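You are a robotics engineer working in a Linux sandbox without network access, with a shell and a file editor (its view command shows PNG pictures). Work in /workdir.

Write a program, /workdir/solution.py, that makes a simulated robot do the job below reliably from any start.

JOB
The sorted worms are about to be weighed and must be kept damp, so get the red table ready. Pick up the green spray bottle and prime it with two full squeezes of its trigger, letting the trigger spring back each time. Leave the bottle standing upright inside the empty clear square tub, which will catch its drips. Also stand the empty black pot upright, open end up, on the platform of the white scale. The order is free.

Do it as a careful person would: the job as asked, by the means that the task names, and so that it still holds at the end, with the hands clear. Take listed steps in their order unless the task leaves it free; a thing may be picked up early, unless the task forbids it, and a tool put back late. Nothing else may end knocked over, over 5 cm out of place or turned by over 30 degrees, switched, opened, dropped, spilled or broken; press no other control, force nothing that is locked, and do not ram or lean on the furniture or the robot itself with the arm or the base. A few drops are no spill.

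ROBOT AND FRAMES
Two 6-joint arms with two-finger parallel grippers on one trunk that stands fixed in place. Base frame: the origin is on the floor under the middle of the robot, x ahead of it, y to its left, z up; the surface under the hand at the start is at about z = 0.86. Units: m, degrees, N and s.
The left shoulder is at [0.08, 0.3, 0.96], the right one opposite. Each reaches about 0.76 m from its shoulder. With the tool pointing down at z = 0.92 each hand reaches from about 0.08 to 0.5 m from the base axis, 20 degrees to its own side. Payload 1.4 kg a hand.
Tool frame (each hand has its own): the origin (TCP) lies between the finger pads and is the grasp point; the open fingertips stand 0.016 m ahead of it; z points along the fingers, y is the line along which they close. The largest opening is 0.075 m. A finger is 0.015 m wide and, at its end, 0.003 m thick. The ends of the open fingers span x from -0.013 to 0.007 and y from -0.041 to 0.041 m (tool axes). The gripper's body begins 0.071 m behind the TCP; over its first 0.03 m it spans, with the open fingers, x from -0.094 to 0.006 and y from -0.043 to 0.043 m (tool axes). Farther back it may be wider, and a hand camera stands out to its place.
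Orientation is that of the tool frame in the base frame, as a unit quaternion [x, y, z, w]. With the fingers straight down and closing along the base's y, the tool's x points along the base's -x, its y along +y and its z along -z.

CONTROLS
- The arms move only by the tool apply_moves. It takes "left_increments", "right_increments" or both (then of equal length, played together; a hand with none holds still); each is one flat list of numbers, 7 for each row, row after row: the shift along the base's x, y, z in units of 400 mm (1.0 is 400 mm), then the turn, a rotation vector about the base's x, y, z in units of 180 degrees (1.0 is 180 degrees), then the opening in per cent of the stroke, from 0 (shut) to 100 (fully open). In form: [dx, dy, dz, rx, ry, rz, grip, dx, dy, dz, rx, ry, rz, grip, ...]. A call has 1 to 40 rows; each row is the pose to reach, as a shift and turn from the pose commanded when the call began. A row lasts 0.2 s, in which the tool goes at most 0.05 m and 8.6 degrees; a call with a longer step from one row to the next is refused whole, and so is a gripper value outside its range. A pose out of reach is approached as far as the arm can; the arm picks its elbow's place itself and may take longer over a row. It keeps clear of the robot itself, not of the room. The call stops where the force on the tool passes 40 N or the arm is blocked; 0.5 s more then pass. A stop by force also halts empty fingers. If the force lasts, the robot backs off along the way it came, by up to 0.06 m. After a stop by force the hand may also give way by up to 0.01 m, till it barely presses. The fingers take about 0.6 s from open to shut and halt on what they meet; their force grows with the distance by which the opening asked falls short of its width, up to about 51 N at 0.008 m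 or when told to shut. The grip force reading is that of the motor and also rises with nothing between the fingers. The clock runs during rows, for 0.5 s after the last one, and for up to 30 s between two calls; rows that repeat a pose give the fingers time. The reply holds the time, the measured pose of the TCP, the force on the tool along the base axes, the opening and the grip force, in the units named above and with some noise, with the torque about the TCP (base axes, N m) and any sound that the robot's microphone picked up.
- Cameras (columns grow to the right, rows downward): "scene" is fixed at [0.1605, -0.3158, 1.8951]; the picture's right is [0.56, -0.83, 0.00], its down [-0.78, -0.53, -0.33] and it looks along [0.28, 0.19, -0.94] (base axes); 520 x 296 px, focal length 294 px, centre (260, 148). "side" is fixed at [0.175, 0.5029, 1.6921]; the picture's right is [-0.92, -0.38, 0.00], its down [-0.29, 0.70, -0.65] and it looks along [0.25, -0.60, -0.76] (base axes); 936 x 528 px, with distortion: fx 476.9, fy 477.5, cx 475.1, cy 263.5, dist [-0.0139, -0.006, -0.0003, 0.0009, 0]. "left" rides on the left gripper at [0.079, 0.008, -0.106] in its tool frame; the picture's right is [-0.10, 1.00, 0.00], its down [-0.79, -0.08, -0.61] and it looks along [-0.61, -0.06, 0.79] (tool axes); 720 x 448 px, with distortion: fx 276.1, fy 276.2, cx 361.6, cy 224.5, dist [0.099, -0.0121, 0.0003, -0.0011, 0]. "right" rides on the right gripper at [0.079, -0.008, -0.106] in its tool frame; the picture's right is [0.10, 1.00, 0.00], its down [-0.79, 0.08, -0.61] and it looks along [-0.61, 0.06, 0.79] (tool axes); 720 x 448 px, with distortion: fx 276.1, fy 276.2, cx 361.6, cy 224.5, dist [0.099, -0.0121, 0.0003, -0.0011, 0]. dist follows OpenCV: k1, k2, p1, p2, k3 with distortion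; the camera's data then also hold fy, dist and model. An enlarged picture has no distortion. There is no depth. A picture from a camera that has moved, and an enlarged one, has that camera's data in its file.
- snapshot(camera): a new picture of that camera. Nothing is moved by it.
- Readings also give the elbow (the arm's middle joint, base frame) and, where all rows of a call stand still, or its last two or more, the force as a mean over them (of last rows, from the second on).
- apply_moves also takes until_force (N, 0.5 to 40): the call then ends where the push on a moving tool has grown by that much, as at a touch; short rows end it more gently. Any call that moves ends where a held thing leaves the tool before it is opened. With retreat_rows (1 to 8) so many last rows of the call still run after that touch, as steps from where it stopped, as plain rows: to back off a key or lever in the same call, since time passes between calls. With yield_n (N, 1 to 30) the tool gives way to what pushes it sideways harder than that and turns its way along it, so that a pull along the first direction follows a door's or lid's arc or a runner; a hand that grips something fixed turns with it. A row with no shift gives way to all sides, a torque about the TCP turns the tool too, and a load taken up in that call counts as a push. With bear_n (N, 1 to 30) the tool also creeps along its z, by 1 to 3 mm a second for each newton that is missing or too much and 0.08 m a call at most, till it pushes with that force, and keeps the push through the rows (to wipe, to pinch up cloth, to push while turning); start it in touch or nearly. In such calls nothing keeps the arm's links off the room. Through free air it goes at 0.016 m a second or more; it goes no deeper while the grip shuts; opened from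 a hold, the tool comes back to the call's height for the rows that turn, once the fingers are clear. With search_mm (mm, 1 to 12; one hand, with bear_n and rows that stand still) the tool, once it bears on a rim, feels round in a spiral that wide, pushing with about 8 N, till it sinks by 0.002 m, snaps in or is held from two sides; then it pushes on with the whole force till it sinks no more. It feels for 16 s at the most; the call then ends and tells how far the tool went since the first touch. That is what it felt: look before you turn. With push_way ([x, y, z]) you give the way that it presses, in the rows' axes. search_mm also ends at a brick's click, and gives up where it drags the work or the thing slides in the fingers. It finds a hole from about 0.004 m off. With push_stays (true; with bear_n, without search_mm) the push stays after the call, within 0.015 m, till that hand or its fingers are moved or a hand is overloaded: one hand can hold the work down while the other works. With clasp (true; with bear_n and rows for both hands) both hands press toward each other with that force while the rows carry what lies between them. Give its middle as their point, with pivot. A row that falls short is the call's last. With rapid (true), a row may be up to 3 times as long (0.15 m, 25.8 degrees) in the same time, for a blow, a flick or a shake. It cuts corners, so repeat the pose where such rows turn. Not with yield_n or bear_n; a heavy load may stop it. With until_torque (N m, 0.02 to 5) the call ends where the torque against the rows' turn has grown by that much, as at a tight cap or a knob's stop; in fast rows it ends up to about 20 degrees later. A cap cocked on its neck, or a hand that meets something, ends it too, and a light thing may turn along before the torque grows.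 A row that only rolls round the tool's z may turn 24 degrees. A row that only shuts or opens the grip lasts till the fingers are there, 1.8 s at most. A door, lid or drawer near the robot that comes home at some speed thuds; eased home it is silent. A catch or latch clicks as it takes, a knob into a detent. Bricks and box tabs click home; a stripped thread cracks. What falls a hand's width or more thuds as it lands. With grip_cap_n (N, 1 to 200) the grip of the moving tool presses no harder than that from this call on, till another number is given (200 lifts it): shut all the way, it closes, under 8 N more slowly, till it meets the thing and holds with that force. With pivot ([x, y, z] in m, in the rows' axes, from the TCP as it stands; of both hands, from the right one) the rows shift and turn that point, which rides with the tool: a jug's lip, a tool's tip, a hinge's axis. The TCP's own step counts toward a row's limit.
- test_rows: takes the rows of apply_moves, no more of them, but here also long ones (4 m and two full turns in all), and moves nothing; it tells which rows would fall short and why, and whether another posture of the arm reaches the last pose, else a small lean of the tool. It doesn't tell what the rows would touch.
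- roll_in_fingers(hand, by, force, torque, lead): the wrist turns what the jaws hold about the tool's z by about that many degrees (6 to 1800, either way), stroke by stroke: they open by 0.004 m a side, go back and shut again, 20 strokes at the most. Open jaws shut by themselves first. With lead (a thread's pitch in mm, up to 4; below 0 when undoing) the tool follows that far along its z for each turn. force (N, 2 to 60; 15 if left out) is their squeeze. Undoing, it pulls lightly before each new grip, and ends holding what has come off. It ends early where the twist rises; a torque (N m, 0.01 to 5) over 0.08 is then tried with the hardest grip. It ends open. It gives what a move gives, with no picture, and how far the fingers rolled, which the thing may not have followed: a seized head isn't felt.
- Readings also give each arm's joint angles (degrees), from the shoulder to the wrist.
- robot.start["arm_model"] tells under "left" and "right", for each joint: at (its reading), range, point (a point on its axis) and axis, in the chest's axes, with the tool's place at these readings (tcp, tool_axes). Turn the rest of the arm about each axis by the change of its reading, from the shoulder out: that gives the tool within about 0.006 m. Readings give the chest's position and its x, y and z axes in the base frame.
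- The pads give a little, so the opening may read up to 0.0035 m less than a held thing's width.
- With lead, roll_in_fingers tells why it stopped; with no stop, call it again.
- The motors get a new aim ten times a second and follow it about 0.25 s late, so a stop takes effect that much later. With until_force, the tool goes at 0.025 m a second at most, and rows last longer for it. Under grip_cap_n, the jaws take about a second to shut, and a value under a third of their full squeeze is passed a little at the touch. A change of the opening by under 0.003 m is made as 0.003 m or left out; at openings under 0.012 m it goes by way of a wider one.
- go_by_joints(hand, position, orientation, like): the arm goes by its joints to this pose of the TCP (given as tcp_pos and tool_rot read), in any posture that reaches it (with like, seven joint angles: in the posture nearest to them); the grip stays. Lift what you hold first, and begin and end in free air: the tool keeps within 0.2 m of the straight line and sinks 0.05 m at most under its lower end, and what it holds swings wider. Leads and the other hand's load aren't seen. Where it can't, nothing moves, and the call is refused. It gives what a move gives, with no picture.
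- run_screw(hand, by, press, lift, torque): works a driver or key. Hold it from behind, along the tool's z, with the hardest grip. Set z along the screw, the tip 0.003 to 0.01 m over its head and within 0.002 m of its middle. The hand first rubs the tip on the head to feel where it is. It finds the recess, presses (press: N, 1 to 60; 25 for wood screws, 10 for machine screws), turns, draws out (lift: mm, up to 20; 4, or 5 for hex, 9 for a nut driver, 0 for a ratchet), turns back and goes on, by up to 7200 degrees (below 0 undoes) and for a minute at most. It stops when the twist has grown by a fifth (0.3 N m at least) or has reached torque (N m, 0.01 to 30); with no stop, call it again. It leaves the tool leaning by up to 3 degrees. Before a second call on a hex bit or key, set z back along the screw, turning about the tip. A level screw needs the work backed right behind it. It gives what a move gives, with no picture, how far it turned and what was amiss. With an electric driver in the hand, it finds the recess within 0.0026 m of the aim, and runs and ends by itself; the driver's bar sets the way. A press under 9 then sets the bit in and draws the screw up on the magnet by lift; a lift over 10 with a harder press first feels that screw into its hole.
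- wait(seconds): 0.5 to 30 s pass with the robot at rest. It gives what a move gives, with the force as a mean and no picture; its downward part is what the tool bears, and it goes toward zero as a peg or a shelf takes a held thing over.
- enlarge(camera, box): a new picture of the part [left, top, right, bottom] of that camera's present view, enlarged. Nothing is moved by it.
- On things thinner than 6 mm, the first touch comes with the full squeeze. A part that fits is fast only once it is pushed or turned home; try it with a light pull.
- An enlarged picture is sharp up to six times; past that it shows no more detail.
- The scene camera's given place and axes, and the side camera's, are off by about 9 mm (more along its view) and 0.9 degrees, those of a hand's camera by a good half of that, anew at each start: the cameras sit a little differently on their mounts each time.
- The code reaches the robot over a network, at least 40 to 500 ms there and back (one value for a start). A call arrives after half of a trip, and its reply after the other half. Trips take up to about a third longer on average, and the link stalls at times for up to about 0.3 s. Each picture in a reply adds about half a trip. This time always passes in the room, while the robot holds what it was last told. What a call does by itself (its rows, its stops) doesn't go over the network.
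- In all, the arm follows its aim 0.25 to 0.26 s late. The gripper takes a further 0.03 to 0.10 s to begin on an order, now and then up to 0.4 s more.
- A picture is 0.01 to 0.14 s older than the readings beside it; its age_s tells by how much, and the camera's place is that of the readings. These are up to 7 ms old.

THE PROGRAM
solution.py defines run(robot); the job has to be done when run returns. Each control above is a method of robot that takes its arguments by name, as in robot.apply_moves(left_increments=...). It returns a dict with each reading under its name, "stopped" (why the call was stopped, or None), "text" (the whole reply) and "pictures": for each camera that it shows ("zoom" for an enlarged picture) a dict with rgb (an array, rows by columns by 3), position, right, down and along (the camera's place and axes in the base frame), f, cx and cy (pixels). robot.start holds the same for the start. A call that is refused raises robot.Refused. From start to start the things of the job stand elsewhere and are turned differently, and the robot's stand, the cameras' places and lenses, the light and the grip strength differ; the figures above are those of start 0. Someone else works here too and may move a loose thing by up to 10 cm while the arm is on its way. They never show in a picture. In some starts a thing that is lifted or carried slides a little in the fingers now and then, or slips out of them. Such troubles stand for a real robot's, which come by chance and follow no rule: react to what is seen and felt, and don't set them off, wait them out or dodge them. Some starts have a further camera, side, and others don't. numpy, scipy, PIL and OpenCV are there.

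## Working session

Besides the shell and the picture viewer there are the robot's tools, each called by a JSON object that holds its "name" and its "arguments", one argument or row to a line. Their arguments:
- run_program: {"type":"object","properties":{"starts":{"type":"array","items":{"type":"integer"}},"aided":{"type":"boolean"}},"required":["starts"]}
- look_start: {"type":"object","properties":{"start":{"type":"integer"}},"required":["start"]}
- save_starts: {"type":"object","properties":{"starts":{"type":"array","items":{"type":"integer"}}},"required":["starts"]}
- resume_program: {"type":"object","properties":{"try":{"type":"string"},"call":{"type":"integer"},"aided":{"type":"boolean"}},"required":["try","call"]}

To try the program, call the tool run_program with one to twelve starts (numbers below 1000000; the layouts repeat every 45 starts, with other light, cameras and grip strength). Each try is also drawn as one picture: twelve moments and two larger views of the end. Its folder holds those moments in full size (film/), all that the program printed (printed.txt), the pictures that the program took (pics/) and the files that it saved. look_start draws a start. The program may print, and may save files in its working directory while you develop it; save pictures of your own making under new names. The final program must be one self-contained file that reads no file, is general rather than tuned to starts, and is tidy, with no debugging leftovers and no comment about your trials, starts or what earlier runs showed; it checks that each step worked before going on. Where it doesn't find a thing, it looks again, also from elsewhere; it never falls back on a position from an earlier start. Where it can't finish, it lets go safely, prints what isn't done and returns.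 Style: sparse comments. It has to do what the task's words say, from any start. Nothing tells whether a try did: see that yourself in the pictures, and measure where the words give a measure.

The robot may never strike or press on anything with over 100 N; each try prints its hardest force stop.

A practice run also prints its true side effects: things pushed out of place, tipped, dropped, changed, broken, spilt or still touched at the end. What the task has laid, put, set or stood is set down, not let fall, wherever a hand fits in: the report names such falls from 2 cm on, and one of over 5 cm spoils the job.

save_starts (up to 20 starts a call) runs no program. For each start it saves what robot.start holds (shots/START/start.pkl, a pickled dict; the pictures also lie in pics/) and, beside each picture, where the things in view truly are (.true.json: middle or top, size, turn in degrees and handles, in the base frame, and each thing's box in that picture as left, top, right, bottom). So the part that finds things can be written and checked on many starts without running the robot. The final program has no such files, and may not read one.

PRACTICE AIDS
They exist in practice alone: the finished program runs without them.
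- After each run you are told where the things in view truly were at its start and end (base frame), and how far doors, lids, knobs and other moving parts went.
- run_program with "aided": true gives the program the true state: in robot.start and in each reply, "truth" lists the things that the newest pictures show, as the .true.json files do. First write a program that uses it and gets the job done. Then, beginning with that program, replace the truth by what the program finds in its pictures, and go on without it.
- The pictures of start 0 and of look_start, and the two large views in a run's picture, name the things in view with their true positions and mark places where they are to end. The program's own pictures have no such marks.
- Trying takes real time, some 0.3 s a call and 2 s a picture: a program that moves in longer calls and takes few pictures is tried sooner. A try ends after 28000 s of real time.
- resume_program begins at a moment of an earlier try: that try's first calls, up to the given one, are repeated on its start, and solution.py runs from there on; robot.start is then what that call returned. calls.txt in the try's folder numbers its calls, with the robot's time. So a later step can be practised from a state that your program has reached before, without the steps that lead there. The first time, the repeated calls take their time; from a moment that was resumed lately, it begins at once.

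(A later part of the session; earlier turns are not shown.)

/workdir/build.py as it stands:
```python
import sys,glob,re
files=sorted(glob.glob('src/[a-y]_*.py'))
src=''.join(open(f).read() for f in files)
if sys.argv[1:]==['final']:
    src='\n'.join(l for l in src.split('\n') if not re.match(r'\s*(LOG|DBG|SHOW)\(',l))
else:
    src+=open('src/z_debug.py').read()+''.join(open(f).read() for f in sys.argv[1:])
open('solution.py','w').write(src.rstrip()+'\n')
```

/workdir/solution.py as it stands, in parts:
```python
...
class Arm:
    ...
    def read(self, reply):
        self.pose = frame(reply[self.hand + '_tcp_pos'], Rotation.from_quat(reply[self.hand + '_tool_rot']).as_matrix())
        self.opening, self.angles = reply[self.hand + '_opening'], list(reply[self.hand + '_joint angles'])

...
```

View /workdir/runs/051_start171/film.png

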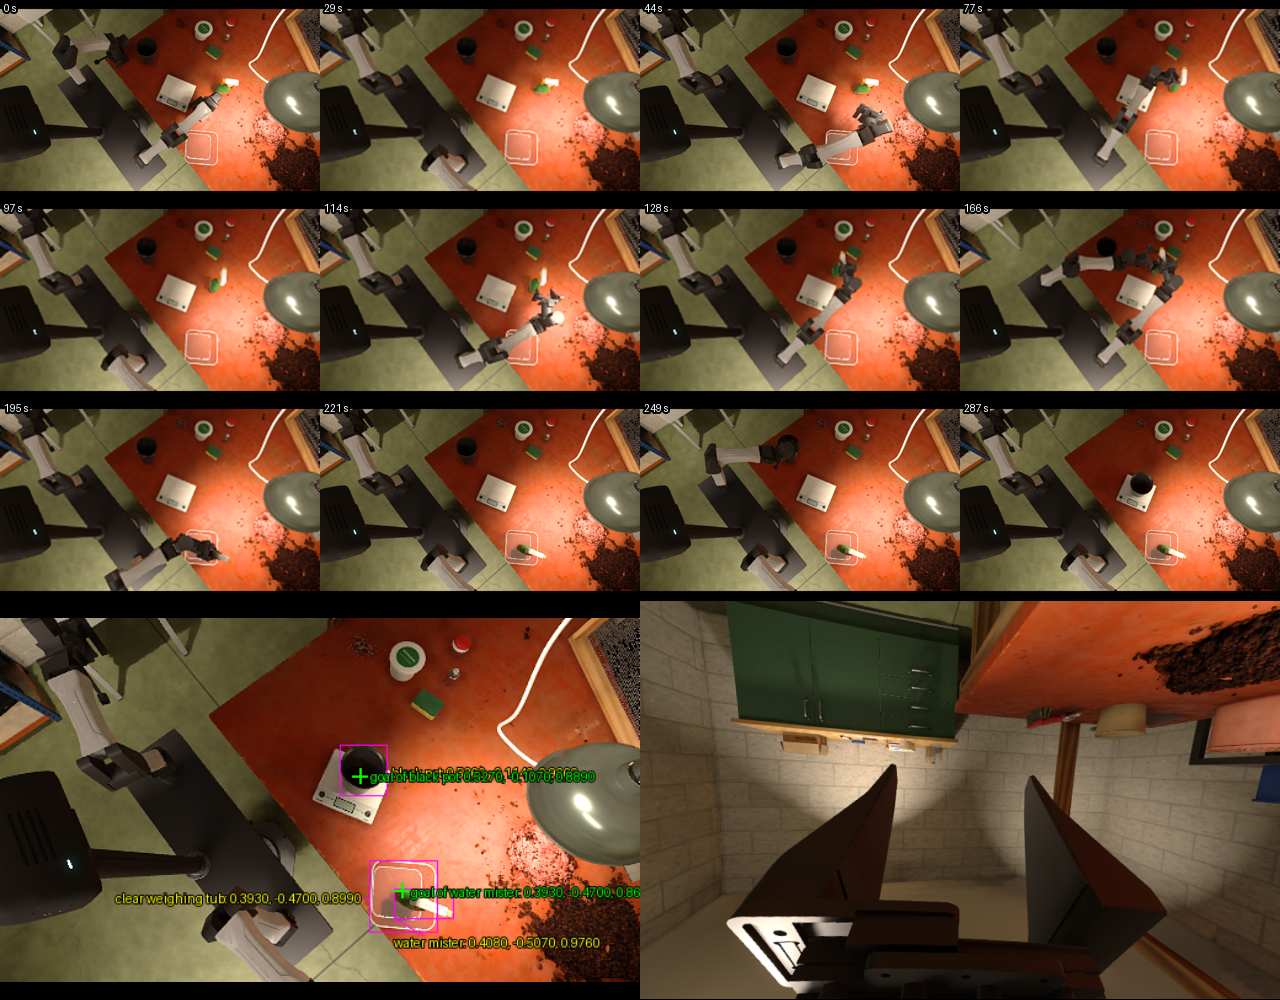

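```bash
cd /workdir && cat > o1.py <<'EOF'
import glob,re,numpy as np
out=[]
for f in sorted(glob.glob('runs/0[345]*/log.txt')):
    if f.split('/')[1][:3]<'037': continue
    L=[l for l in open(f) if ' observe ' in l]
    if not L: continue
    l=L[-1]
    b=re.search(r'bottle:\(([-\d.]+),([-\d.]+),([-\d.]+) y(-?\d+)',l); t=re.search(r'tub:\(([-\d.]+),([-\d.]+),([-\d.]+) y(-?\d+)',l)
    if not b or not t: continue
    b=np.array(b.groups(),float); t=np.array(t.groups(),float)
    d=b[:2]-t[:2]
    if np.hypot(*d)>0.1: continue
    a=np.linspace(0,6.283,60); pts=np.c_[0.04*np.sign(np.cos(a))*abs(np.cos(a))**(2/2.9),0.0244*np.sign(np.sin(a))*abs(np.sin(a))**(2/2.9)]
    def R(y): y=np.radians(y); return np.array([[np.cos(y),-np.sin(y)],[np.sin(y),np.cos(y)]])
    p=(pts@R(b[3]).T+d)@R(t[3])
    out.append((0.076-abs(p).max(),f.split('/')[1],d*1000))
out.sort(key=lambda x:x[0])
for o in out[:15]: print('%.0f'%(o[0]*1000),o[1],o[2].round())
print(len(out), np.percentile([o[0] for o in out],[10,50,90])*1000, np.mean([o[2] for o in out],0), np.std([o[2] for o in out],0))
EOF
python3 o1.py; cat src/f_eyes.py
```

```text
8 051_start171 [ 10. -29.]
12 047_start145 [  4. -27.]
17 048_start134 [-23.  -3.]
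18 047_start148 [  0. -21.]
19 047_start140 [ -6. -17.]
20 048_start152 [ 15. -10.]
21 038_start115 [  9. -18.]
22 043_start127 [  1. -18.]
23 047_start142 [ -1. -15.]
23 050_start150 [ -1. -15.]
23 048_start46 [12.  7.]
23 048_start150 [  2. -15.]
23 038_start121 [ -4. -15.]
24 047_start143 [13.  1.]
24 041_start14 [15. -5.]
59 [20.80646369 29.26608531 34.93225184] [ 3.13559322 -2.96610169] [6.67262972 9.69355211]

# ---------------------------------------------------------------- finding things

WORKSPACE = (0.25, -0.65), (0.95, 0.75)
FAR = 0.03, 0.03, 0.02, 4, 4, 12
NEAR = 0.01, 0.01, 0.008, 2, 2, 6
CLOSE = 0.004, 0.004, 0.004, 1.5, 1.5, 4
HELD = 0.004, 0.004, 0.007, 7, 7, 7
Sighting = namedtuple('Sighting', 'pose match lookout')


def track(view, name, expected, spread, pivot):
    """A thing's pose in a hand camera's picture, or None if it is not about where it is expected."""
    shape, centre = POT_CLOSE if name == 'pot' else THINGS[name].shape, apply(expected, pivot)
    shifts = grid(0.006 * round(spread[0] / 0.003), 0.006, 0.006 * (np.arange(-2, 3) if spread is HELD else np.arange(-5, 6)))
    guesses = []
    for lean in grid(14 * (spread is HELD), 7):
        T = about(centre, from_rotvec(np.radians(lean))) @ expected
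        scores = scan(shape, view, T, shifts, 0.008)
        guesses += [(scores[index], shifted(T, shifts[index])) for index in np.argsort(-scores)[:300]]
    starts = [expected]
    for _, T in sorted(guesses, key=first, reverse=True)[:300]:
        if len(starts) < 5 and all(norm(offset(T, other)[:3]) > 0.012 for other in starts):
            starts.append(T)
    T, match = best_fit(shape, [view], starts, spread, 0.008, expected, pivot)
    for _ in range(3):
        if name == 'bottle':
            around = [turned(T, a) for a in (0, -15, 15)]
        else:
            around = [shifted(T, shift) for shift in grid(0.014, 0.014, (-0.008, 0, 0.008))]
        before, (T, match) = match, max((T, match), best_fit(shape, [view], around, spread, 0.005, expected, pivot), key=second)
        if match < before + 0.02:
            break
    SHOW('track', view, name, T, match, expected, spread, pivot)
    return T if match > THINGS[name].match * (0.65 if spread in (CLOSE, HELD) else 0.8) else None


class Lookout:
    """A camera that overlooks the table. Its error shows as a shift, which a thing at a hand reveals."""

    def __init__(self, robot, camera):
        self.robot, self.camera, self.shift, self.lasting, self.last = robot, camera, np.zeros(3), [], {}
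        self.view = View(robot.start['pictures'][camera])
        self.doubt, lean, self.range = {'scene': (0.024, 1, 3), 'side': (0.015, 1, 3)}.get(camera, (0.04, 5, 0.75))
        self.on_table, self.in_detail = (0.02, 0.02, 0.003, lean - 0.7, lean - 0.7, 20), (0.02, 0.02, 0.012, lean, lean, 20)

    def refresh(self):
        self.view = View(self.robot.snapshot(camera=self.camera)['pictures'][self.camera])

    def masked(self, view, covers):
        return view.without([(points - self.shift, margin) for points, margin in covers])

    def candidates(self, name, low, high, z, covers=()):
        thing, view = THINGS[name], self.masked(self.view, covers)
        fits = [best_fit(thing.shape, [view], [turned(T, a) for a in thing.turns], self.on_table, 0.012)
                for T in likely_places(thing.shape, view, low, high, z, thing.yaws, 5)
                if norm(offset(view.pose, T)[:3]) < self.range]
        return sorted((item for item in fits if item[1] > 0.7 * thing.match), key=second, reverse=True)

    def enlarged(self, point, radius):
        middle, half = self.view.project(point), radius / self.view.pixel(point)
        box = np.clip([middle - half, middle + half], 0, self.view.size).astype(int)
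        if (box[1] - box[0]).min() < 16:
            return self.view
        return View(self.robot.enlarge(camera=self.camera, box=box.ravel().tolist())['pictures']['zoom'])

    def inspect(self, name, T, covers):
        """A closer look at a thing that seems to stand at T."""
        thing = THINGS[name]
        view = self.masked(self.enlarged(apply(T, thing.shape.middle), thing.shape.radius + 0.04), covers)
        seen, match = best_fit(thing.shape, [view], [turned(T, a) for a in thing.turns], self.in_detail, 0.012)
        SHOW(self.camera, view, name, seen, match, T)
        return on_level(view, thing.shape, seen, T[2, 3]), match

    def find(self, name, covers, near=None, z=TABLE, steady=False):
        """A sighting of a thing, sought near a pose or else on the whole table; None if it is not seen.

        A half hidden thing fits in many ways, so with steady the last sighting stands unless another is clearly better.
        """
        area = WORKSPACE if near is None else [near[:2, 3] - self.shift[:2] + side * 0.175 for side in (-1, 1)]
        best, candidates = Sighting(None, THINGS[name].match, self), self.candidates(name, *area, z, covers)[:3]
        if steady and self.unmoved(name, covers) > max([best.match] + [rough - 0.15 for _, rough in candidates]):
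            DBG('steady', self.camera, name, [round(float(r), 2) for _, r in candidates])
            return self.last[name]
        for T, rough in candidates:
            if rough > best.match - 0.05 or best.pose is None:
                best = max(best, Sighting(*self.inspect(name, T, covers), self), key=second)
                if best.match > THINGS[name].match + 0.15:
                    break
        return None if best.pose is None else best

    def align(self, name, T, lasting):
        """Learns the shift from a thing whose pose a hand knows; one learnt from a load holds only for that load."""
        thing = THINGS[name]
        guess, shifts = shifted(T, -self.shift), grid(0.07, 0.007)
        guess = shifted(guess, shifts[scan(thing.shape, self.view, guess, shifts, 0.007).argmax()])
        view = self.enlarged(apply(guess, thing.shape.middle), thing.shape.radius + 0.04)
        starts = [shifted(guess, shift) for shift in grid(0.01, 0.01)]
        seen, match = best_fit(thing.shape, [view], starts, (0.02, 0.02, 0.012, 3, 3, 6), 0.012, guess)
        SHOW(self.camera + ' align', view, name, seen, match, guess)
        if match > 0.85 * thing.match:
            ray = seen[:3, 3] - view.pose[:3, 3]
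            self.shift = T[:3, 3] - seen[:3, 3] - ray * (T[2, 3] - seen[2, 3]) / ray[2]
            self.doubt = 0.004 * norm(ray) / abs(ray[2]) / match
            if lasting:
                self.lasting.append([*self.shift, self.doubt])
            DBG('align', self.camera, name, match, self.shift * 1000)

    def realign(self):
        if self.lasting:
            usual = np.median(self.lasting, axis=0)
            self.shift, self.doubt = usual[:3], usual[3]

    def unmoved(self, name, covers):
        """How well the picture shows a thing where this camera last saw it."""
        if name not in self.last:
            return 0.0
        T = self.last[name].pose
        seen, match = fit(THINGS[name].shape, [self.masked(self.view, covers)], T, self.on_table, 0.012)
        SHOW(self.camera + ' unmoved', self.view, name, seen, match, T)
        return match * (apart(seen, T) < 0.012)

    def confirms(self, name, covers):
        self.refresh()
        return self.unmoved(name, covers) > THINGS[name].match


def agreed(sightings):
    """One pose from the sightings of a thing: their mean where they agree, else the best match."""
    poses = [shifted(pose, lookout.shift) for pose, _, lookout in sightings]
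    lead = poses[np.argmax([sighting.match for sighting in sightings])]
    weights = [(apart(T, lead) < 0.08) / sighting.lookout.doubt ** 2 for T, sighting in zip(poses, sightings)]
    return frame(np.average([T[:3, 3] for T in poses], axis=0, weights=weights), lead[:3, :3])
```

```bash
cd /workdir && python3 build.py final && cp solution.py final_052.py && wc -l solution.py && awk 'length>128' solution.py | wc -l && grep -nE "truth|LOG|DBG|SHOW|open\(|pickle|aided|start [0-9]|trial|TODO" solution.py; python3 -m pyflakes solution.py 2>&1 | head; python3 - <<'EOF'
import ast,re
s=open('/workdir/solution.py').read()
t=ast.parse(s)
names=[n.name for n in ast.walk(t) if isinstance(n,(ast.FunctionDef,ast.ClassDef))]
for n in t.body:
    if isinstance(n,ast.Assign):
        for x in ast.walk(n.targets[0]):
            if isinstance(x,ast.Name): names.append(x.id)
print([n for n in names if len(re.findall(r'\b'+n+r'\b',s))<2])
EOF
diff final_049.py solution.py; sed -n 1,330p solution.py
```

```text
1486 solution.py
0
python3.13: No module named pyflakes
['run']
701c701
<         """Lifts the hand from among the things along the clearest way."""
---
>         """Lifts the hand from among the things along the clearest way, and straight out of one that it is in."""
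711a712
>         blocks = [block for block in blocks if clearance(np.array([[*self.goal[:3, 3], 0]]), [block]) > 0]
832,833c833,836
<     poses = T, stand_off(T, grasp)
<     room, gap = arm.room(*poses), min(arm.gap(P, blocks) for P in poses)
---
>     before = stand_off(T, grasp)
>     room, gap = arm.room(T, before), min(arm.gap(P, blocks) for P in (T, before))
>     if gap < 0.03:
>         gap = min(gap, arm.gap(moved(T, offset(T, before) / 2), blocks))
1222c1225
<         arm.at_work = grasp
---
>         arm.at_work, blocks = grasp, obstacles(self.where, name)
1224c1227,1229
<             arm.settle(self.where[name] @ grasp.pose)
---
>             T = self.where[name] @ grasp.pose
>             unturned = frame(T[:3, 3], arm.goal[:3, :3])  # the hand does not follow a turning thing into its neighbour
>             arm.settle(unturned if arm.gap(T, blocks) < min(0.012, arm.gap(unturned, blocks)) else T)
"""Prime the spray bottle, stand it in the tub, and stand the pot on the scale."""
import itertools
from collections import Counter, namedtuple
from contextlib import contextmanager, suppress
from copy import copy
from operator import itemgetter

import cv2
import numpy as np
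from numpy.linalg import inv, norm
from scipy.spatial import ConvexHull
from scipy.spatial.transform import Rotation

TABLE = 0.86
UP = np.array([0.0, 0.0, 1.0])
first, second = itemgetter(0), itemgetter(1)


# ---------------------------------------------------------------- geometry

def spin(axis, degrees):
    c, s = np.cos(np.radians(degrees)), np.sin(np.radians(degrees))
    return np.array({'x': [[1, 0, 0], [0, c, -s], [0, s, c]],
                     'y': [[c, 0, s], [0, 1, 0], [-s, 0, c]],
                     'z': [[c, -s, 0], [s, c, 0], [0, 0, 1]]}[axis], float)


def from_rotvec(w):
    return cv2.Rodrigues(np.array(w, float))[0]


def to_rotvec(R):
    return Rotation.from_matrix(R[:3, :3]).as_rotvec()


def frame(p=(0, 0, 0), R=np.eye(3)):
    T = np.eye(4)
    T[:3, :3], T[:3, 3] = R, p
    return T


def standing(x, y, yaw=0.0, z=TABLE):
    return frame((x, y, z), spin('z', yaw))


def pointing(heading, pitch, roll=0.0):
    """Tool axes with the fingers along a heading, pitched below the horizontal."""
    return spin('z', heading) @ spin('y', 90 + pitch) @ spin('z', roll)


def apply(T, points):
    return np.asarray(points) @ T[:3, :3].T + T[:3, 3]


def shifted(T, by):
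    return frame(T[:3, 3] + by, T[:3, :3])


def about(point, R):
    return frame(point - R @ point, R)


def offset(A, B):
    """Shift and turn (radians) that take pose A to pose B."""
    return np.r_[B[:3, 3] - A[:3, 3], to_rotvec(B[:3, :3] @ A[:3, :3].T)]


def moved(T, by):
    return frame(T[:3, 3] + by[:3], from_rotvec(by[3:]) @ T[:3, :3])


def apart(A, B):
    return norm(A[:2, 3] - B[:2, 3])


def bearing(v):
    return np.degrees(np.arctan2(v[1], v[0]))


def wrap(degrees):
    return (degrees + 180) % 360 - 180


def ramp(value, low, high):
    return np.clip((value - low) / (high - low), 0, 1)


# ---------------------------------------------------------------- pictures

ANY, GREEN, ORANGE, WHITE, DARK, WIRE = range(6)


class View:
    """A picture as an undistorted pinhole camera, with a map for each colour."""

    def __init__(self, picture, pose=None):
        rgb, self.f = np.ascontiguousarray(picture['rgb'][..., :3]), picture['f']
        self.centre = np.array([picture['cx'], picture['cy']]) - 0.5
        self.size = np.array(rgb.shape[1::-1])
        self.valid = np.pad(np.ones(self.size[::-1] - 6, np.uint8), 3)
        if picture.get('dist') is not None:
            lens, ideal = (np.array([[self.f, 0, self.centre[0]], [0, fy, self.centre[1]], [0, 0, 1]])
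                           for fy in (picture.get('fy', self.f), self.f))
            distortion = np.array(picture['dist'], float)
            maps = cv2.initUndistortRectifyMap(lens, distortion, None, ideal, rgb.shape[1::-1], cv2.CV_32FC2)
            rgb, self.valid = sample(rgb, maps[0]), sample(self.valid, maps[0]) * self.valid
        self.pose = camera_pose(picture) if pose is None else pose
        self.rgb = cv2.GaussianBlur(rgb.astype(np.float32), (0, 0), 0.7)
        r, g, b = cv2.split(self.rgb + 4)
        light, green, blue = np.maximum(r, g), g / r, b / r
        yellow = green - 0.28 - 0.74 * blue
        pale = b / (r + 26)
        ridge = ramp(pale - cv2.morphologyEx(pale, cv2.MORPH_OPEN, np.ones((5, 5))), 0.012, 0.045)
        self.maps = {
            GREEN: ramp(yellow, 0.1, 0.4) * ramp(green, 0.5, 0.9),
            ORANGE: (np.maximum(ramp(yellow, 0.03, 0.13), ramp(blue, 0.14, 0.07))
                     * ramp(r, 70, 110) * ramp(green, 1.0, 0.8) * ramp(blue, 0.5, 0.3)),
            WHITE: ramp(blue, 0.35, 0.55) * ramp(light, 55, 95) * ramp(yellow, 0.2, 0.1),
            DARK: ramp(light, 120, 50) * ramp(green, 0.28, 0.45),
            WIRE: cv2.dilate(ridge, np.ones((3, 3)))}

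    def project(self, points):
        local = (points - self.pose[:3, 3]) @ self.pose[:3, :3]
        return self.centre + self.f * local[..., :2] / np.maximum(local[..., 2:], 0.01)

    def pixel(self, point):
        """The size of a pixel at a point."""
        return max((point - self.pose[:3, 3]) @ self.pose[:3, 2], 0.05) / self.f

    def inside(self, pixels):
        at = np.clip(pixels, 0, self.size - 1).astype(int)
        return self.valid[at[..., 1], at[..., 0]] > 0

    def without(self, covers):
        """The view, blind where bodies given as (corner points, margin) are in the way."""
        view = copy(self)
        view.valid = self.valid.copy()
        for points, margin in covers:
            hull = cv2.convexHull(self.project(points).astype(np.int32))
            cv2.fillConvexPoly(view.valid, hull, 0)
            cv2.polylines(view.valid, [hull], True, 0, int(2 * margin / self.pixel(points.mean(0))) + 1)
        return view


def camera_pose(picture):
    axes = np.column_stack([picture[k] for k in ('right', 'down', 'along')])
    return frame(picture['position'], Rotation.from_matrix(axes).as_matrix())


def sample(image, pixels):
    return cv2.remap(image, pixels.astype(np.float32), None, cv2.INTER_LINEAR, borderMode=cv2.BORDER_REPLICATE)


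class Shape:
    """Coloured convex parts and free lines, whose outline can be drawn for any camera."""

    def __init__(self, parts=(), lines=()):
        self.parts = [(np.array(points, float), colour) for points, colour in parts]
        self.lines = [(np.array(points, float), colour) for points, colour in lines]
        self.planes = [np.unique(ConvexHull(points).equations.round(6), axis=0) for points, _ in self.parts]
        self.points = np.vstack([points for points, _ in self.parts + self.lines])
        self.middle = (self.points.min(0) + self.points.max(0)) / 2
        self.radius = norm(self.points - self.middle, axis=1).max()

    def outline(self, view, T, spacing):
        """Visible outline points (own frame), their outward normals in the picture, and their colours."""
        chains = []
        for points, colour in self.parts:
            hull = cv2.convexHull(view.project(apply(T, points)).astype(np.float32), returnPoints=False)[:, 0]
            chains.append((points[np.r_[hull, hull[0]]], colour))
        found = []
        for index, (chain, colour) in enumerate(chains + self.lines):
            steps = np.diff(view.project(apply(T, chain)), axis=0)
            length = norm(steps, axis=1) + 1e-9
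            ends = np.cumsum(length)
            at = np.arange(min(spacing, ends[-1]) / 2, ends[-1], max(spacing, ends[-1] / 300))
            i = np.searchsorted(ends, at)
            points = chain[i + 1] + (chain[i] - chain[i + 1]) * ((ends[i] - at) / length[i])[:, None]
            normals = steps[i, ::-1] * [1, -1] / length[i, None]
            found.append(np.column_stack([points, normals, np.tile([colour, index], (len(i), 1))]))
        found = np.vstack(found)
        eye = apply(inv(T), view.pose[:3, 3])
        outward = found[:, 3:5] @ view.pose[:3, :2].T @ T[:3, :3]
        rays = found[:, :3] + 0.0008 * outward - eye
        seen = np.ones(len(found), bool)
        for index, planes in enumerate(self.planes):
            slope = rays @ planes[:, :3].T + 1e-12
            t = -(planes[:, :3] @ eye + planes[:, 3]) / slope
            enter, leave = np.where(slope < 0, t, 0).max(1), np.where(slope > 0, t, 9).min(1)
            hides = (enter < 1 - 0.003 / norm(rays, axis=1)) | (found[:, 5] == self.parts[index][1])
            seen &= ~((enter < leave) & hides & (found[:, 6] != index))
        return found[seen, :3], found[seen, 3:5], found[seen, 5].astype(int)


def edge_strength(view, pixels, normals, colours, reach, width):
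    """For each outline point, how much each step along its normal looks like its edge or line."""
    pad = width + 4
    line = pixels[:, None] + np.arange(-reach - pad, reach + pad + 1)[:, None] * normals[:, None]
    along = normals[:, None, ::-1] * [1, -1]
    rgb = sum(sample(view.rgb, line + k * along) for k in (-2, 0, 2)) / 3

    def at(profile, k):
        return profile[:, pad - 1 + k:profile.shape[1] - pad + 1 + k]

    contrast = norm(at(rgb, 1) - at(rgb, -1), axis=2) / (6 + 0.05 * at(rgb, 0).max(2))
    blue = rgb[..., 2] / (rgb[..., 0] + 30)
    ridge = np.maximum(at(blue, 0) - np.maximum(at(blue, width), at(blue, -width)), 0) / 0.025
    contrast = np.where(colours[:, None] == WIRE, ridge, contrast)
    peak = (contrast[:, 1:-1] >= contrast[:, :-2]) & (contrast[:, 1:-1] > contrast[:, 2:])
    strength = contrast ** 2 / (1 + contrast ** 2)
    for colour in set(colours) - {ANY, WIRE}:
        rows = colours == colour
        share = sample(view.maps[colour], line[rows])
        strength[rows] *= 0.2 + 0.8 * at(share, -2) * (1 - 0.7 * at(share, 3))
    return strength[:, 1:-1] * peak * view.inside(at(line, 0))[:, 1:-1]


def fit(shape, views, T, spread, reach, prior=None, pivot=(0, 0, 0)):
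    """Moves a pose until the shape's outline lies on the pictures' edges; gives the pose and its match (0 to 1).

    spread holds the doubt of the prior pose at the shape's pivot, in x, y, z (m) and about them (degrees).
    """
    prior, pivot = T if prior is None else prior, frame(pivot)
    stiffness = np.diag(1 / np.r_[spread[:3], np.radians(spread[3:])] ** 2)
    pixel = min(view.pixel(apply(T, shape.middle)) for view in views)
    blur, last = max(reach / pixel / 2, 1.5), False
    while True:
        span = int(2.5 * blur) + 2
        steps = np.arange(-span, span + 1)
        jacobians, strengths, count = [], [], 0
        for view in views:
            size = view.pixel(apply(T, shape.middle))
            points, normals, colours = shape.outline(view, T, max(2.5, 0.003 / size))
            world = apply(T, points)
            pixels = view.project(world)
            keep = view.inside(pixels)
            count += len(keep)
            if keep.sum() < 8:
                continue
            world, pixels, normals = world[keep], pixels[keep], normals[keep]
            push = np.column_stack([view.f * normals, -((pixels - view.centre) * normals).sum(1)]) @ view.pose[:3, :3].T
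            push /= ((world - view.pose[:3, 3]) @ view.pose[:3, 2])[:, None]
            jacobians.append(np.column_stack([push, np.cross(world - (T @ pivot)[:3, 3], push)]))
            strengths.append(edge_strength(view, pixels, normals, colours[keep], span, int(np.clip(0.004 / size, 2, 8))))
        if not jacobians:
            return T, 0.0
        J, strength = np.vstack(jacobians), np.vstack(strengths)
        change, strayed = np.zeros(6), offset(prior @ pivot, T @ pivot)
        if last:
            match = (strength * np.exp(-steps ** 2 / 8)).max(1).sum() / max(len(J), min(0.4 * count, 80))
            return T, match - 0.003 * strayed @ stiffness @ strayed
        for _ in range(6):
            weights = strength * np.exp(-(steps - (J @ change)[:, None]) ** 2 / (2 * blur ** 2))
            total = weights.sum(1) + 1e-9
            trust = total / (total + 0.15) / (blur ** 2 * 6)
            change = np.linalg.solve(J.T @ (J * trust[:, None]) + stiffness,
                                     J.T @ (trust * (weights @ steps) / total) - stiffness @ strayed)
        T, last, blur = moved(T @ pivot, change) @ inv(pivot), blur < 1.3, max(blur * 0.7, 1.2)


def scan(shape, view, T, shifts, step):
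    """How well the outline parts the picture's colours when the pose is shifted by each of shifts."""
    size = view.pixel(apply(T, shape.middle))
    points, normals, colours = shape.outline(view, T, max(2.5, 0.008 / size))
    pixels = view.project(apply(T, points) + shifts[:, None])
    seen = view.inside(pixels) & (colours != ANY)
    across, scores = normals * max(1.5, 0.5 * step / size), np.zeros(pixels.shape[:2])
    for colour in set(colours) - {ANY}:
        pick, image = colours == colour, view.maps[colour]
        at, side = pixels[:, pick], across[pick]
        if colour == WIRE:
            scores[:, pick] = sample(image, at) - (sample(image, at - 3 * side) + sample(image, at + 3 * side)) / 2
        else:
            scores[:, pick] = sample(image, at - side) - sample(image, at + side)
    return (scores * seen).sum(1) / np.maximum(seen.sum(1), min(0.6 * len(points), 45) + 1)


def grid(half, step, heights=(0.0,)):
    line = np.arange(-half, half + 1e-6, step)
    return np.array(list(itertools.product(line, line, heights)))


def likely_places(shape, view, low, high, z, yaws, count):
    """The best few upright poses within a rectangle of the table."""
    found, shifts = [], grid(0.06, 0.008)
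    for x, y in itertools.product(*(np.arange(a + 0.06, b + 0.06, 0.12) for a, b in zip(low, high))):
        if (np.abs(view.project(apply(standing(x, y, 0, z), shape.middle)) - view.size / 2) < view.size / 2 + 30).all():
            for yaw in yaws:
                scores = scan(shape, view, standing(x, y, yaw, z), shifts, 0.008)
                found.append((scores.max(), shifted(standing(x, y, yaw, z), shifts[scores.argmax()])))
    places = []
    for score, T in sorted(found, key=first, reverse=True):
        if len(places) < count and score > 0.04 and all(apart(T, other) > 0.04 for other in places):
            places.append(T)
    return places


def best_fit(shape, views, starts, *how):
    return max((fit(shape, views, T, *how) for T in starts), key=second)


def turned(T, degrees):
    return T @ frame(R=spin('z', degrees))


def on_level(view, shape, T, z):
    """Slides a pose along the line of sight until its base is at height z."""
    ray = apply(T, shape.middle) - view.pose[:3, 3]
    return standing(*(T[:3, 3] + ray * (z - T[2, 3]) / ray[2])[:2], bearing(T[:, 0]), z)


# ---------------------------------------------------------------- the things

def ring(z, half_x, half_y=None, power=2.0, count=32):
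    a = np.linspace(0, 2 * np.pi, count, endpoint=False)
    x, y = (np.sign(w) * np.abs(w) ** (2 / power) for w in (np.cos(a), np.sin(a)))
    return np.column_stack([half_x * x, (half_y or half_x) * y, np.full(count, z)])


def rounded(z, half_x, half_y, radius, centre=(0, 0)):
    a = np.radians([90 * corner + 22.5 * k for corner in range(4) for k in range(5)])
    signs = np.repeat([[1, 1], [-1, 1], [-1, -1], [1, -1]], 5, axis=0)
    flat = signs * [half_x - radius, half_y - radius] + radius * np.column_stack([np.cos(a), np.sin(a)])
    return np.column_stack([flat + centre, np.full(20, z)])


def slab(profile, half):
    """A side profile of (x, z) in mm, given a thickness."""
    return np.array([[x, side * half, z] for x, z in profile for side in (-1, 1)]) / 1000
```

```bash
cd /workdir && cat src/d_arm.py
```

```text
# ---------------------------------------------------------------- the arms

class Setback(Exception):
    """A step did not work out and has to be planned anew."""


# Spheres (x, y, z, radius) in the tool frame: wrist motor, camera and its rod, rail, open fingers.
HAND_BALLS = np.array(
    [[-0.044, 0, -0.125, 0.04], [0.079, 0, -0.115, 0.022], [0.04, 0, -0.115, 0.012], [0.01, 0, -0.115, 0.012]]
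    + [[x, y, -0.083, 0.03] for x in (-0.018, -0.07) for y in (-0.035, 0.035)]
    + [[x, side * 0.037, z, r] for side in (-1, 1)
       for x, z, r in ((-0.003, 0.005, 0.012), (-0.012, -0.018, 0.021), (-0.022, -0.045, 0.03))])
NO_BALLS = np.zeros((0, 4))
STROKE = 0.075
GIVE = np.degrees(1 / np.array([80, 80, 10]))  # degrees per N m of shoulder, elbow and wrist


def placed(T, balls):
    return np.column_stack([apply(T, balls[:, :3]), balls[:, 3]])


def clearance(balls, blocks):
    """The least gap between spheres and upright blocks (pose, half x, half y, rounding, height)."""
    gaps = [1.0]
    for T, half_x, half_y, rounding, height in blocks:
        local = apply(inv(T), balls[:, :3])
        flat = norm(np.maximum(np.abs(local[:, :2]) - [half_x, half_y], 0), axis=1) - rounding
        above = local[:, 2] - height
        outside = np.hypot(np.maximum(flat, 0), np.maximum(above, 0)) + np.minimum(np.maximum(flat, above), 0)
        gaps.append((outside - balls[:, 3]).min(initial=1.0))
    return min(gaps)


def spacing(a, b):
    return (norm(a[:, None, :3] - b[:, :3], axis=2) - a[:, None, 3] - b[:, 3]).min(initial=1.0)


def heading_of(T):
    return bearing(T[:, 2] + T[:, 0] * T[2, 2])


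class Arm:
    """One arm: its kinematics, its moves and its camera."""

    def __init__(self, robot, hand):
        self.robot, self.hand, self.side = robot, hand, 1 if hand == 'left' else -1
        start = robot.start
        model, chest = start['arm_model'][hand], frame(start['chest position'], np.array(start['chest axes']).T)
        points, tcp, axes = apply(chest, model['point']), apply(chest, model['tcp']), np.array(model['tool_axes'])
        wrist = points[6] + axes[2] * ((points[5] - points[6]) @ axes[2])
        upper, fore = points[3] - points[1], points[4] - points[3]
        self.base = np.r_[points[0, :2], points[1, 2]]
        self.shoulder = norm(points[1, :2] - points[0, :2])
        self.links = np.array([norm(upper), norm(fore), norm(wrist - points[4])])
        self.tool = axes @ (tcp - wrist)
        bend = np.degrees(np.arccos(upper @ fore / norm(upper) / norm(fore))) - model['at'][3]
        spans = np.array(model['range'])
        self.limits = np.array([[-140, 140], spans[1], [0, spans[3, 1] + bend], spans[4] - bend, spans[5] - 90, spans[6]])
        self.read(start)
        self.aim = self.goal = self.pose
        self.grip, self.trim, self.misses = 100, np.zeros(6), []
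        self.calibrated = self.clicked = False
        self.partner = self.at_work = None
        self.unload()
        picture = start['pictures'][hand]
        self.mount, self.mount_error = inv(self.pose) @ camera_pose(picture), np.eye(4)
        self.field = 0.85 * np.array([picture['cx'], picture['cy']]) / picture['f']
        self.home = self.stance(80, 0.18, 30)

    def read(self, reply):
        self.pose = frame(reply[self.hand + '_tcp_pos'], Rotation.from_quat(reply[self.hand + '_tool_rot']).as_matrix())
        self.opening, self.angles = reply[self.hand + '_opening'], list(reply[self.hand + '_joint angles'])

    def joints(self, T):
        """The joint angles for a pose, and the room left to the nearest limit (degrees, or mm of reach)."""
        upper, fore, last = self.links
        wrist = apply(T, -self.tool) - self.base
        swing = bearing(wrist)
        along = spin('z', -swing) @ T[:3, 2]
        yaw, lean = np.arcsin(np.clip(along[1], -1, 1)), np.arctan2(along[0], along[2])
        lean += 2 * np.pi * (lean < -1)
        out, up = norm(wrist[:2]) - self.shoulder - last * np.sin(lean), wrist[2] - last * np.cos(lean)
        stretch = np.hypot(out, up)
        elbow = np.arccos(np.clip((stretch ** 2 - upper ** 2 - fore ** 2) / (2 * upper * fore), -1, 1))
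        lift = np.arctan2(out, up) - np.arctan2(fore * np.sin(elbow), upper + fore * np.cos(elbow))
        q = np.r_[swing, np.degrees([lift, elbow, lean - lift - elbow, yaw]), 0]
        q[5] = bearing((spin('z', swing) @ spin('y', np.degrees(lean)) @ spin('x', -q[4])).T @ T[:3, 0])
        room = np.minimum(q - self.limits[:, 0], self.limits[:, 1] - q)
        room[2] = min((upper + fore - stretch) * 1000, self.limits[2, 1] - q[2])
        return q, room.min()

    def skeleton(self, q):
        """Shoulder, elbow and the two wrist joints."""
        leans = np.radians(np.cumsum(q[1:4]))
        steps = np.column_stack([np.sin(leans), np.zeros(3), np.cos(leans)]) * self.links[:, None]
        return np.cumsum(np.vstack([[self.shoulder, 0, 0], steps]), axis=0) @ spin('z', q[0]).T + self.base

    def room(self, *poses):
        return min(self.joints(T)[1] for T in poses)

    def within_reach(self, T):
        """The nearest pose that the joints allow."""
        (q, room), least_bend = self.joints(T), 14 if len(self.load) else 8.5
        if room >= 1.5 and q[2] >= least_bend:
            return T
        inward = (self.base - self.skeleton(q)[2]) * [1, 1, 0.3]
        for _ in range(150):
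            if q[2] >= least_bend:
                break
            T = shifted(T, 0.001 * inward / norm(inward))
            q = self.joints(T)[0]
        return self.tool_at(q)

    def tool_at(self, q):
        q = np.clip(q, self.limits[:, 0] + 1.5, self.limits[:, 1] - 1.5)
        R = spin('z', q[0]) @ spin('y', q[1:4].sum()) @ spin('x', -q[4]) @ spin('z', q[5])
        return frame(self.skeleton(q)[3] + R @ self.tool, R)

    def sag(self, T):
        """The degrees by which shoulder, elbow and wrist give for each newton of load."""
        q = self.joints(T)[0]
        return GIVE * ((T[:3, 3] - self.skeleton(q)[:3]) @ spin('z', q[0])[:, 0])

    def braced(self, T, weight):
        """The aim from which the soft joints sag to a pose under a weight."""
        T = self.within_reach(T)
        return self.tool_at(self.joints(T)[0] - np.r_[0, weight * self.sag(T), 0, 0])

    def burden(self, T, weight):
        """The cost of resting at a pose with a weight; an arm whose wrist sags too far counts as blocked."""
        sag = weight * self.sag(T)[2]
        return np.inf if sag > 7 else ramp(sag, 5.5, 7) ** 2

    def stance(self, swing, height, pitch):
        return frame(self.base + spin('z', swing * self.side) @ [0.32, 0, height], pointing(swing * self.side, pitch))

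    def balls(self, T):
        q = self.joints(T)[0]
        bones = self.skeleton(q)
        links = [bones[i] + (bones[i + 1] - bones[i]) * t
                 for i, shares in enumerate(((0.2, 0.45, 0.7), (0, 0.25, 0.5, 0.75), (0, 1))) for t in shares]
        motor = bones[3] + 0.06 * spin('z', q[0]) @ spin('y', q[1:4].sum() - 90) @ UP
        return np.vstack([np.column_stack([links + [motor], np.full(10, 0.045)]), placed(T, HAND_BALLS)])

    def gap(self, T, blocks, others=NO_BALLS, table=TABLE):
        """The least gap from the arm to the blocks, the table, the lamps overhead and other spheres."""
        balls = self.balls(T)
        overhead = np.hypot(np.maximum(0.55 - balls[:, 0], 0), np.maximum(1.385 - balls[:, 2], 0)) - balls[:, 3]
        return min((balls[:, 2] - balls[:, 3]).min() - table, overhead.min(), clearance(balls, blocks), spacing(balls, others))

    def sees(self, T, points):
        """The share of the points that the hand's camera has in view."""
        local = apply(inv(T @ self.mount), points)
        return (np.abs(local[:, :2]) < self.field * local[:, 2:]).all(1).mean()

    def play(self, poses, step=0.012, weight=None):
        """Eases through poses by about step a row; another weight is taken up or handed over on the first leg."""
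        marks = [self.goal] + poses
        weights = [self.weight] + [self.weight if weight is None else weight] * len(poses)
        changes = [offset(A, B) for A, B in zip(marks, marks[1:])]
        lengths = np.cumsum([0] + [max(norm(change[:3]), 0.28 * norm(change[3:]), 1.5 * step * abs(gain)) + 1e-6
                                   for change, gain in zip(changes, np.diff(weights))])
        count = min(int(lengths[-1] / step) + 1, 36 if len(self.load) else 120)
        speeds = np.convolve(np.ones(count), np.ones(min(count + 1, 5 if len(self.load) else 3)))
        rows = [self.aim]
        for length in np.cumsum(speeds) / speeds.sum() * lengths[-1]:
            at = np.interp(length, lengths, range(len(marks)))
            i = min(int(at), len(changes) - 1)
            T = moved(moved(marks[i], changes[i] * (at - i)), self.trim)
            start, end = rows[-1], self.braced(T, np.interp(length, lengths, weights))
            change = offset(start, end)
            bend = 0 if len(self.load) else abs(self.joints(end)[0] - self.joints(start)[0])[:4].max()
            parts = int(max(norm(change[:3]) / 0.045, np.degrees(norm(change[3:])) / 8, bend / (250 * step))) + 1
            rows += [moved(start, change * (k + 1) / parts) for k in range(parts)]
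        self.goal, self.weight = poses[-1], weights[-1]
        for i in range(1, len(rows), 40):
            self.send(rows[i:i + 40])

    def send(self, rows):
        numbers = [[*(offset(self.aim, T) / np.repeat([0.4, np.pi], 3)), self.grip] for T in rows]
        try:
            reply = self.robot.apply_moves(**{self.hand + '_increments': np.ravel(numbers).tolist()})
        except self.robot.Refused as refusal:
            self.regain()
            raise Setback(f'a move was refused: {refusal}') from None
        self.read(reply)
        LOG(self, rows, reply)
        self.aim, self.clicked = rows[-1], 'click' in reply['text']
        if reply['stopped']:
            if 'left the tool' in reply['stopped']:
                self.unload()
            self.regain()
            raise Setback(reply['stopped'])
        if not len(self.load) and norm(offset(self.aim, self.pose)[:3]) > 0.05:
            self.regain()
            raise Setback(f'the {self.hand} arm did not follow')

    @contextmanager
    def attempt(self, T):
        """Notes a grasp pose as a miss if the work on it fails, so that another is preferred next time."""
        try:
            yield
        except Setback:
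            self.misses.append(T)
            raise

    def unload(self):
        self.load, self.weight = NO_BALLS, 0.0

    def regain(self):
        """A stop leaves the robot's aims for both arms unknown, so they are set anew."""
        self.goal, self.trim, self.aim = self.pose, np.zeros(6), self.braced(self.pose, self.weight)
        self.partner.resume()
        self.resume()

    def resume(self):
        elbow_up = np.add(self.angles, [0, 0, 0, 30, 0, 0, 0]).tolist()
        with suppress(self.robot.Refused):
            self.read(self.robot.go_by_joints(hand=self.hand, position=self.aim[:3, 3].tolist(), like=elbow_up,
                                              orientation=Rotation.from_matrix(self.aim[:3, :3]).as_quat().tolist()))
            DBG('resume', self.hand, offset(self.aim, self.pose)[:3] * 1000)

        self.grip = 100 * opening / STROKE
        self.send([self.aim] * 3)

    def settle(self, T, within=0.002):
        """Goes straight to a pose and trims the aim until the readings agree with it; gives the distance left."""
        goal = self.within_reach(T)
        for _ in range(9):
            self.play([goal])
            if self.joints(goal)[0][2] < 25:
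                self.send([self.aim] * 4)  # the outstretched arm takes longer to come to rest
            error = offset(self.pose, goal)
            trim = self.trim + error * np.repeat([0.9, 0.6], 3)
            if norm(error[:3]) < within and np.degrees(norm(error[3:])) < 1.5 or norm(trim[:3]) > 0.035:
                break
            self.trim = trim
        return norm(offset(self.pose, T)[:3])

    def arc(self, A, B):
        """Poses from A to B that swing about the arm's base and turn about the vertical."""
        ends = []
        for T in (A, B):
            v = T[:3, 3] - self.base
            ends.append(np.array([norm(v[:2]), bearing(v), v[2], bearing(v) + wrap(heading_of(T) - bearing(v))]))
        rest = spin('z', -ends[0][3]) @ A[:3, :3]
        change = to_rotvec(spin('z', -ends[1][3]) @ B[:3, :3] @ rest.T)
        dr, db, dz, dh = ends[1] - ends[0]
        length = norm([dr, np.radians(db) * max(ends[0][0], ends[1][0]), dz])
        count = int(max(length, 0.28 * np.hypot(np.radians(dh), norm(change))) / 0.025) + 1
        poses = []
        for t in np.arange(1, count + 1) / count:
            radius, swing, height, heading = ends[0] + (ends[1] - ends[0]) * t
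            spot = self.base + spin('z', swing) @ [radius, 0, height]
            poses.append(frame(spot, spin('z', heading) @ from_rotvec(change * t) @ rest))
        return poses

    def sweep(self, A, B):
        """Poses from A to B between which the joints turn evenly."""
        ends = [self.joints(self.within_reach(T))[0] for T in (A, B)]
        count = int(norm((ends[1] - ends[0]) / [2.5, 2.5, 3.5, 5, 6, 6])) + 1
        return [self.tool_at(q) for q in np.linspace(*ends, count + 1)[1:]]

    def raised(self, T, z, inward):
        """The pose lifted to a height and drawn in toward the base, as far as it takes to reach it."""
        out = (T[:3, 3] - self.base) * [1, 1, 0]
        for pull in np.arange(inward, norm(out) - 0.24, 0.02).tolist() + [norm(out) - 0.3]:
            via = shifted(T, max(z - T[2, 3], 0) * UP - pull * out / norm(out))
            if self.room(via) > 3:
                return via
        return shifted(T, max(z - T[2, 3], 0) * UP)

    def waypoints(self, start, goal, loaded, level):
        """The straight way to a pose, then ways round the side (with a load) and over the top."""
        yield [start, goal]
        if loaded:
            straight = self.arc(start, goal)
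            across = np.cross(UP, goal[:3, 3] - start[:3, 3] + 1e-6)
            for by, share in itertools.product((0.03, -0.03, 0.06, -0.06, 0.1, -0.1), (0.25, 0.5, 0.75)):
                yield [start, shifted(straight[int(share * len(straight))], by * across / norm(across)), goal]
            for rise, share, inward in itertools.product(() if level else (0, 0.03, 0.06, 0.1), (0, 0.3, 0.6), (0, 0.04)):
                foot, z = straight[int(share * len(straight))] if share else start, max(start[2, 3], goal[2, 3]) + rise
                foot = shifted(foot, (start[2, 3] - foot[2, 3]) * UP)
                yield [start, foot, self.raised(foot, z, inward), self.raised(goal, z, 0), goal]
        for z, inward in itertools.product(() if level else (1.06, 1.12, 1.17, 1.22, 1.26), (0, 0.1)):
            yield [start, self.raised(start, z, inward), self.raised(goal, z, inward), goal]

    def route(self, start, goal, blocks, load=NO_BALLS, others=NO_BALLS, level=False):
        """The clearest way between two poses that keeps a load low, or None."""
        def gap(T):
            return min(self.gap(T, blocks, others, 0 if level else TABLE), clearance(placed(T, load), blocks))

        best, ends, slope = (np.inf, None), (gap(start) - 0.004, gap(goal) - 0.004), 0.004 if level else 0.002
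        legs = [self.arc] if len(load) else [self.arc, self.sweep]
        for marks, leg in itertools.product(self.waypoints(start, goal, len(load), level), legs):
            wanted = [T for A, B in zip(marks, marks[1:]) for T in leg(A, B)]
            path = [self.within_reach(T) for T in wanted]
            if level and any(norm(offset(A, B)) > 0.03 for A, B in zip(wanted, path)):
                continue
            gaps, q = np.array([gap(T) for T in path]), np.array([self.joints(T)[0] for T in [start] + path])
            jumps, stretch = np.abs(np.diff(q, axis=0)).max(), np.maximum(min(q[0, 2], q[-1, 2], 20) - q[:, 2], 0).sum()
            tight = (np.maximum((0.035 if len(load) else 0.05) - gaps, 0) ** 2).sum() + 1e-3 * max(jumps - 15, 0)
            tight += 0 if len(load) else 2e-5 * stretch
            cost = tight + 2e-5 * len(path) + (len(load) > 0) * 1.5e-3 * sum(max(T[2, 3] - start[2, 3], 0) for T in path)
            steps = np.arange(len(path))
            needed = np.minimum(ends[0] + slope * steps, ends[1] + slope * steps[::-1]).clip(None, 4 * slope)
            if (gaps > needed).all() and cost < best[0]:
                best = cost, path
                if tight == 0 and (level or not len(load)):
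                    break
        return best[1]

    def travel(self, goal, blocks, others=NO_BALLS, weight=None, level=False):
        """Goes to a pose by a clear way, first taking up a weight if one is given."""
        start = self.goal if level or weight in (None, self.weight) else shifted(self.goal, 0.012 * UP)
        path = self.route(start, goal, blocks, self.load, others, level)
        if path is None:
            raise Setback(f'the {self.hand} arm has no clear way')
        self.trim = np.zeros(6)
        self.play([start] + path + [goal], 0.014 if level else 0.02 if len(self.load) else 0.035, weight)

    def rise(self, blocks):
        """Lifts the hand from among the things along the clearest way, and straight out of one that it is in."""
        def way(drift):
            marks = [self.goal]
            for z in np.arange(self.goal[2, 3] + 0.03, 1.13, 0.03):
                spot = self.goal[:3, 3] + drift * min(z - self.goal[2, 3], 0.1) + (z - self.goal[2, 3]) * UP
                across = np.cross(UP, spot - self.base)
                leaning = (frame(spot, from_rotvec(-lean * across / norm(across)) @ self.goal[:3, :3])
                           for lean in np.arange(0, 1.4, 0.05))
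                marks.append(next((T for T in leaning if self.room(T) > 3), marks[-1]))
            return marks[1:] or marks

        blocks = [block for block in blocks if clearance(np.array([[*self.goal[:3, 3], 0]]), [block]) > 0]
        drifts = [np.zeros(3)] + [slope * spin('z', a)[:, 0] for slope in (0.2, 0.45) for a in range(0, 360, 45)]
        path = min(map(way, drifts), key=lambda poses: sum(max(0.04 - self.gap(T, blocks), 0) ** 2 for T in poses))
        self.play(path, 0.025)

    def lower(self, T):
        """Brings the load down from just above a pose until its support has taken the weight."""
        self.play([T], 0.005)
        self.play([shifted(T, -0.006 * UP)], 0.005, 0.0)
        for _ in range(6):
            DBG('lower', (self.goal[2, 3] - T[2, 3]) * 1000, offset(T, self.pose)[:3] * 1000, np.degrees(offset(T, self.pose)[3:]))
            if self.pose[2, 3] - self.goal[2, 3] > 0.014:
                break
            self.play([shifted(self.goal, -0.008 * UP)], 0.005)
        self.play([self.pose])

    def look(self):
        reply = self.robot.snapshot(camera=self.hand)
        LOG(self, None, reply)
        picture = reply['pictures'][self.hand]
        self.pose = camera_pose(picture) @ inv(self.mount)
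        view = View(picture, camera_pose(picture) @ self.mount_error)
        view.maps[WHITE][:] = 0.7  # against the room's walls, white tells nothing
        return view

    def calibrate(self):
        """Finds from the outline of its open fingers how the camera really sits."""
        views = [View(self.robot.start['pictures'][self.hand]), self.look()]
        for view in views:
            view.pose = np.eye(4)
        outline = [np.array(line) * [1, self.side, 1] / 1000 for line in FINGER_OUTLINE]
        fingers = Shape(lines=[(apply(inv(self.mount), line), ANY) for line in outline])
        starts = [frame(shift) for shift in grid(0.007, 0.007, (-0.012, 0, 0.012))]
        T, match = best_fit(fingers, views, starts, (0.004, 0.004, 0.008, 0.4, 0.4, 0.4), 0.006, np.eye(4))
        DBG('calibrate', self.hand, match, T[:3, 3] * 1000)
        self.mount_error, self.calibrated = inv(T) if match > 0.4 else np.eye(4), True
```

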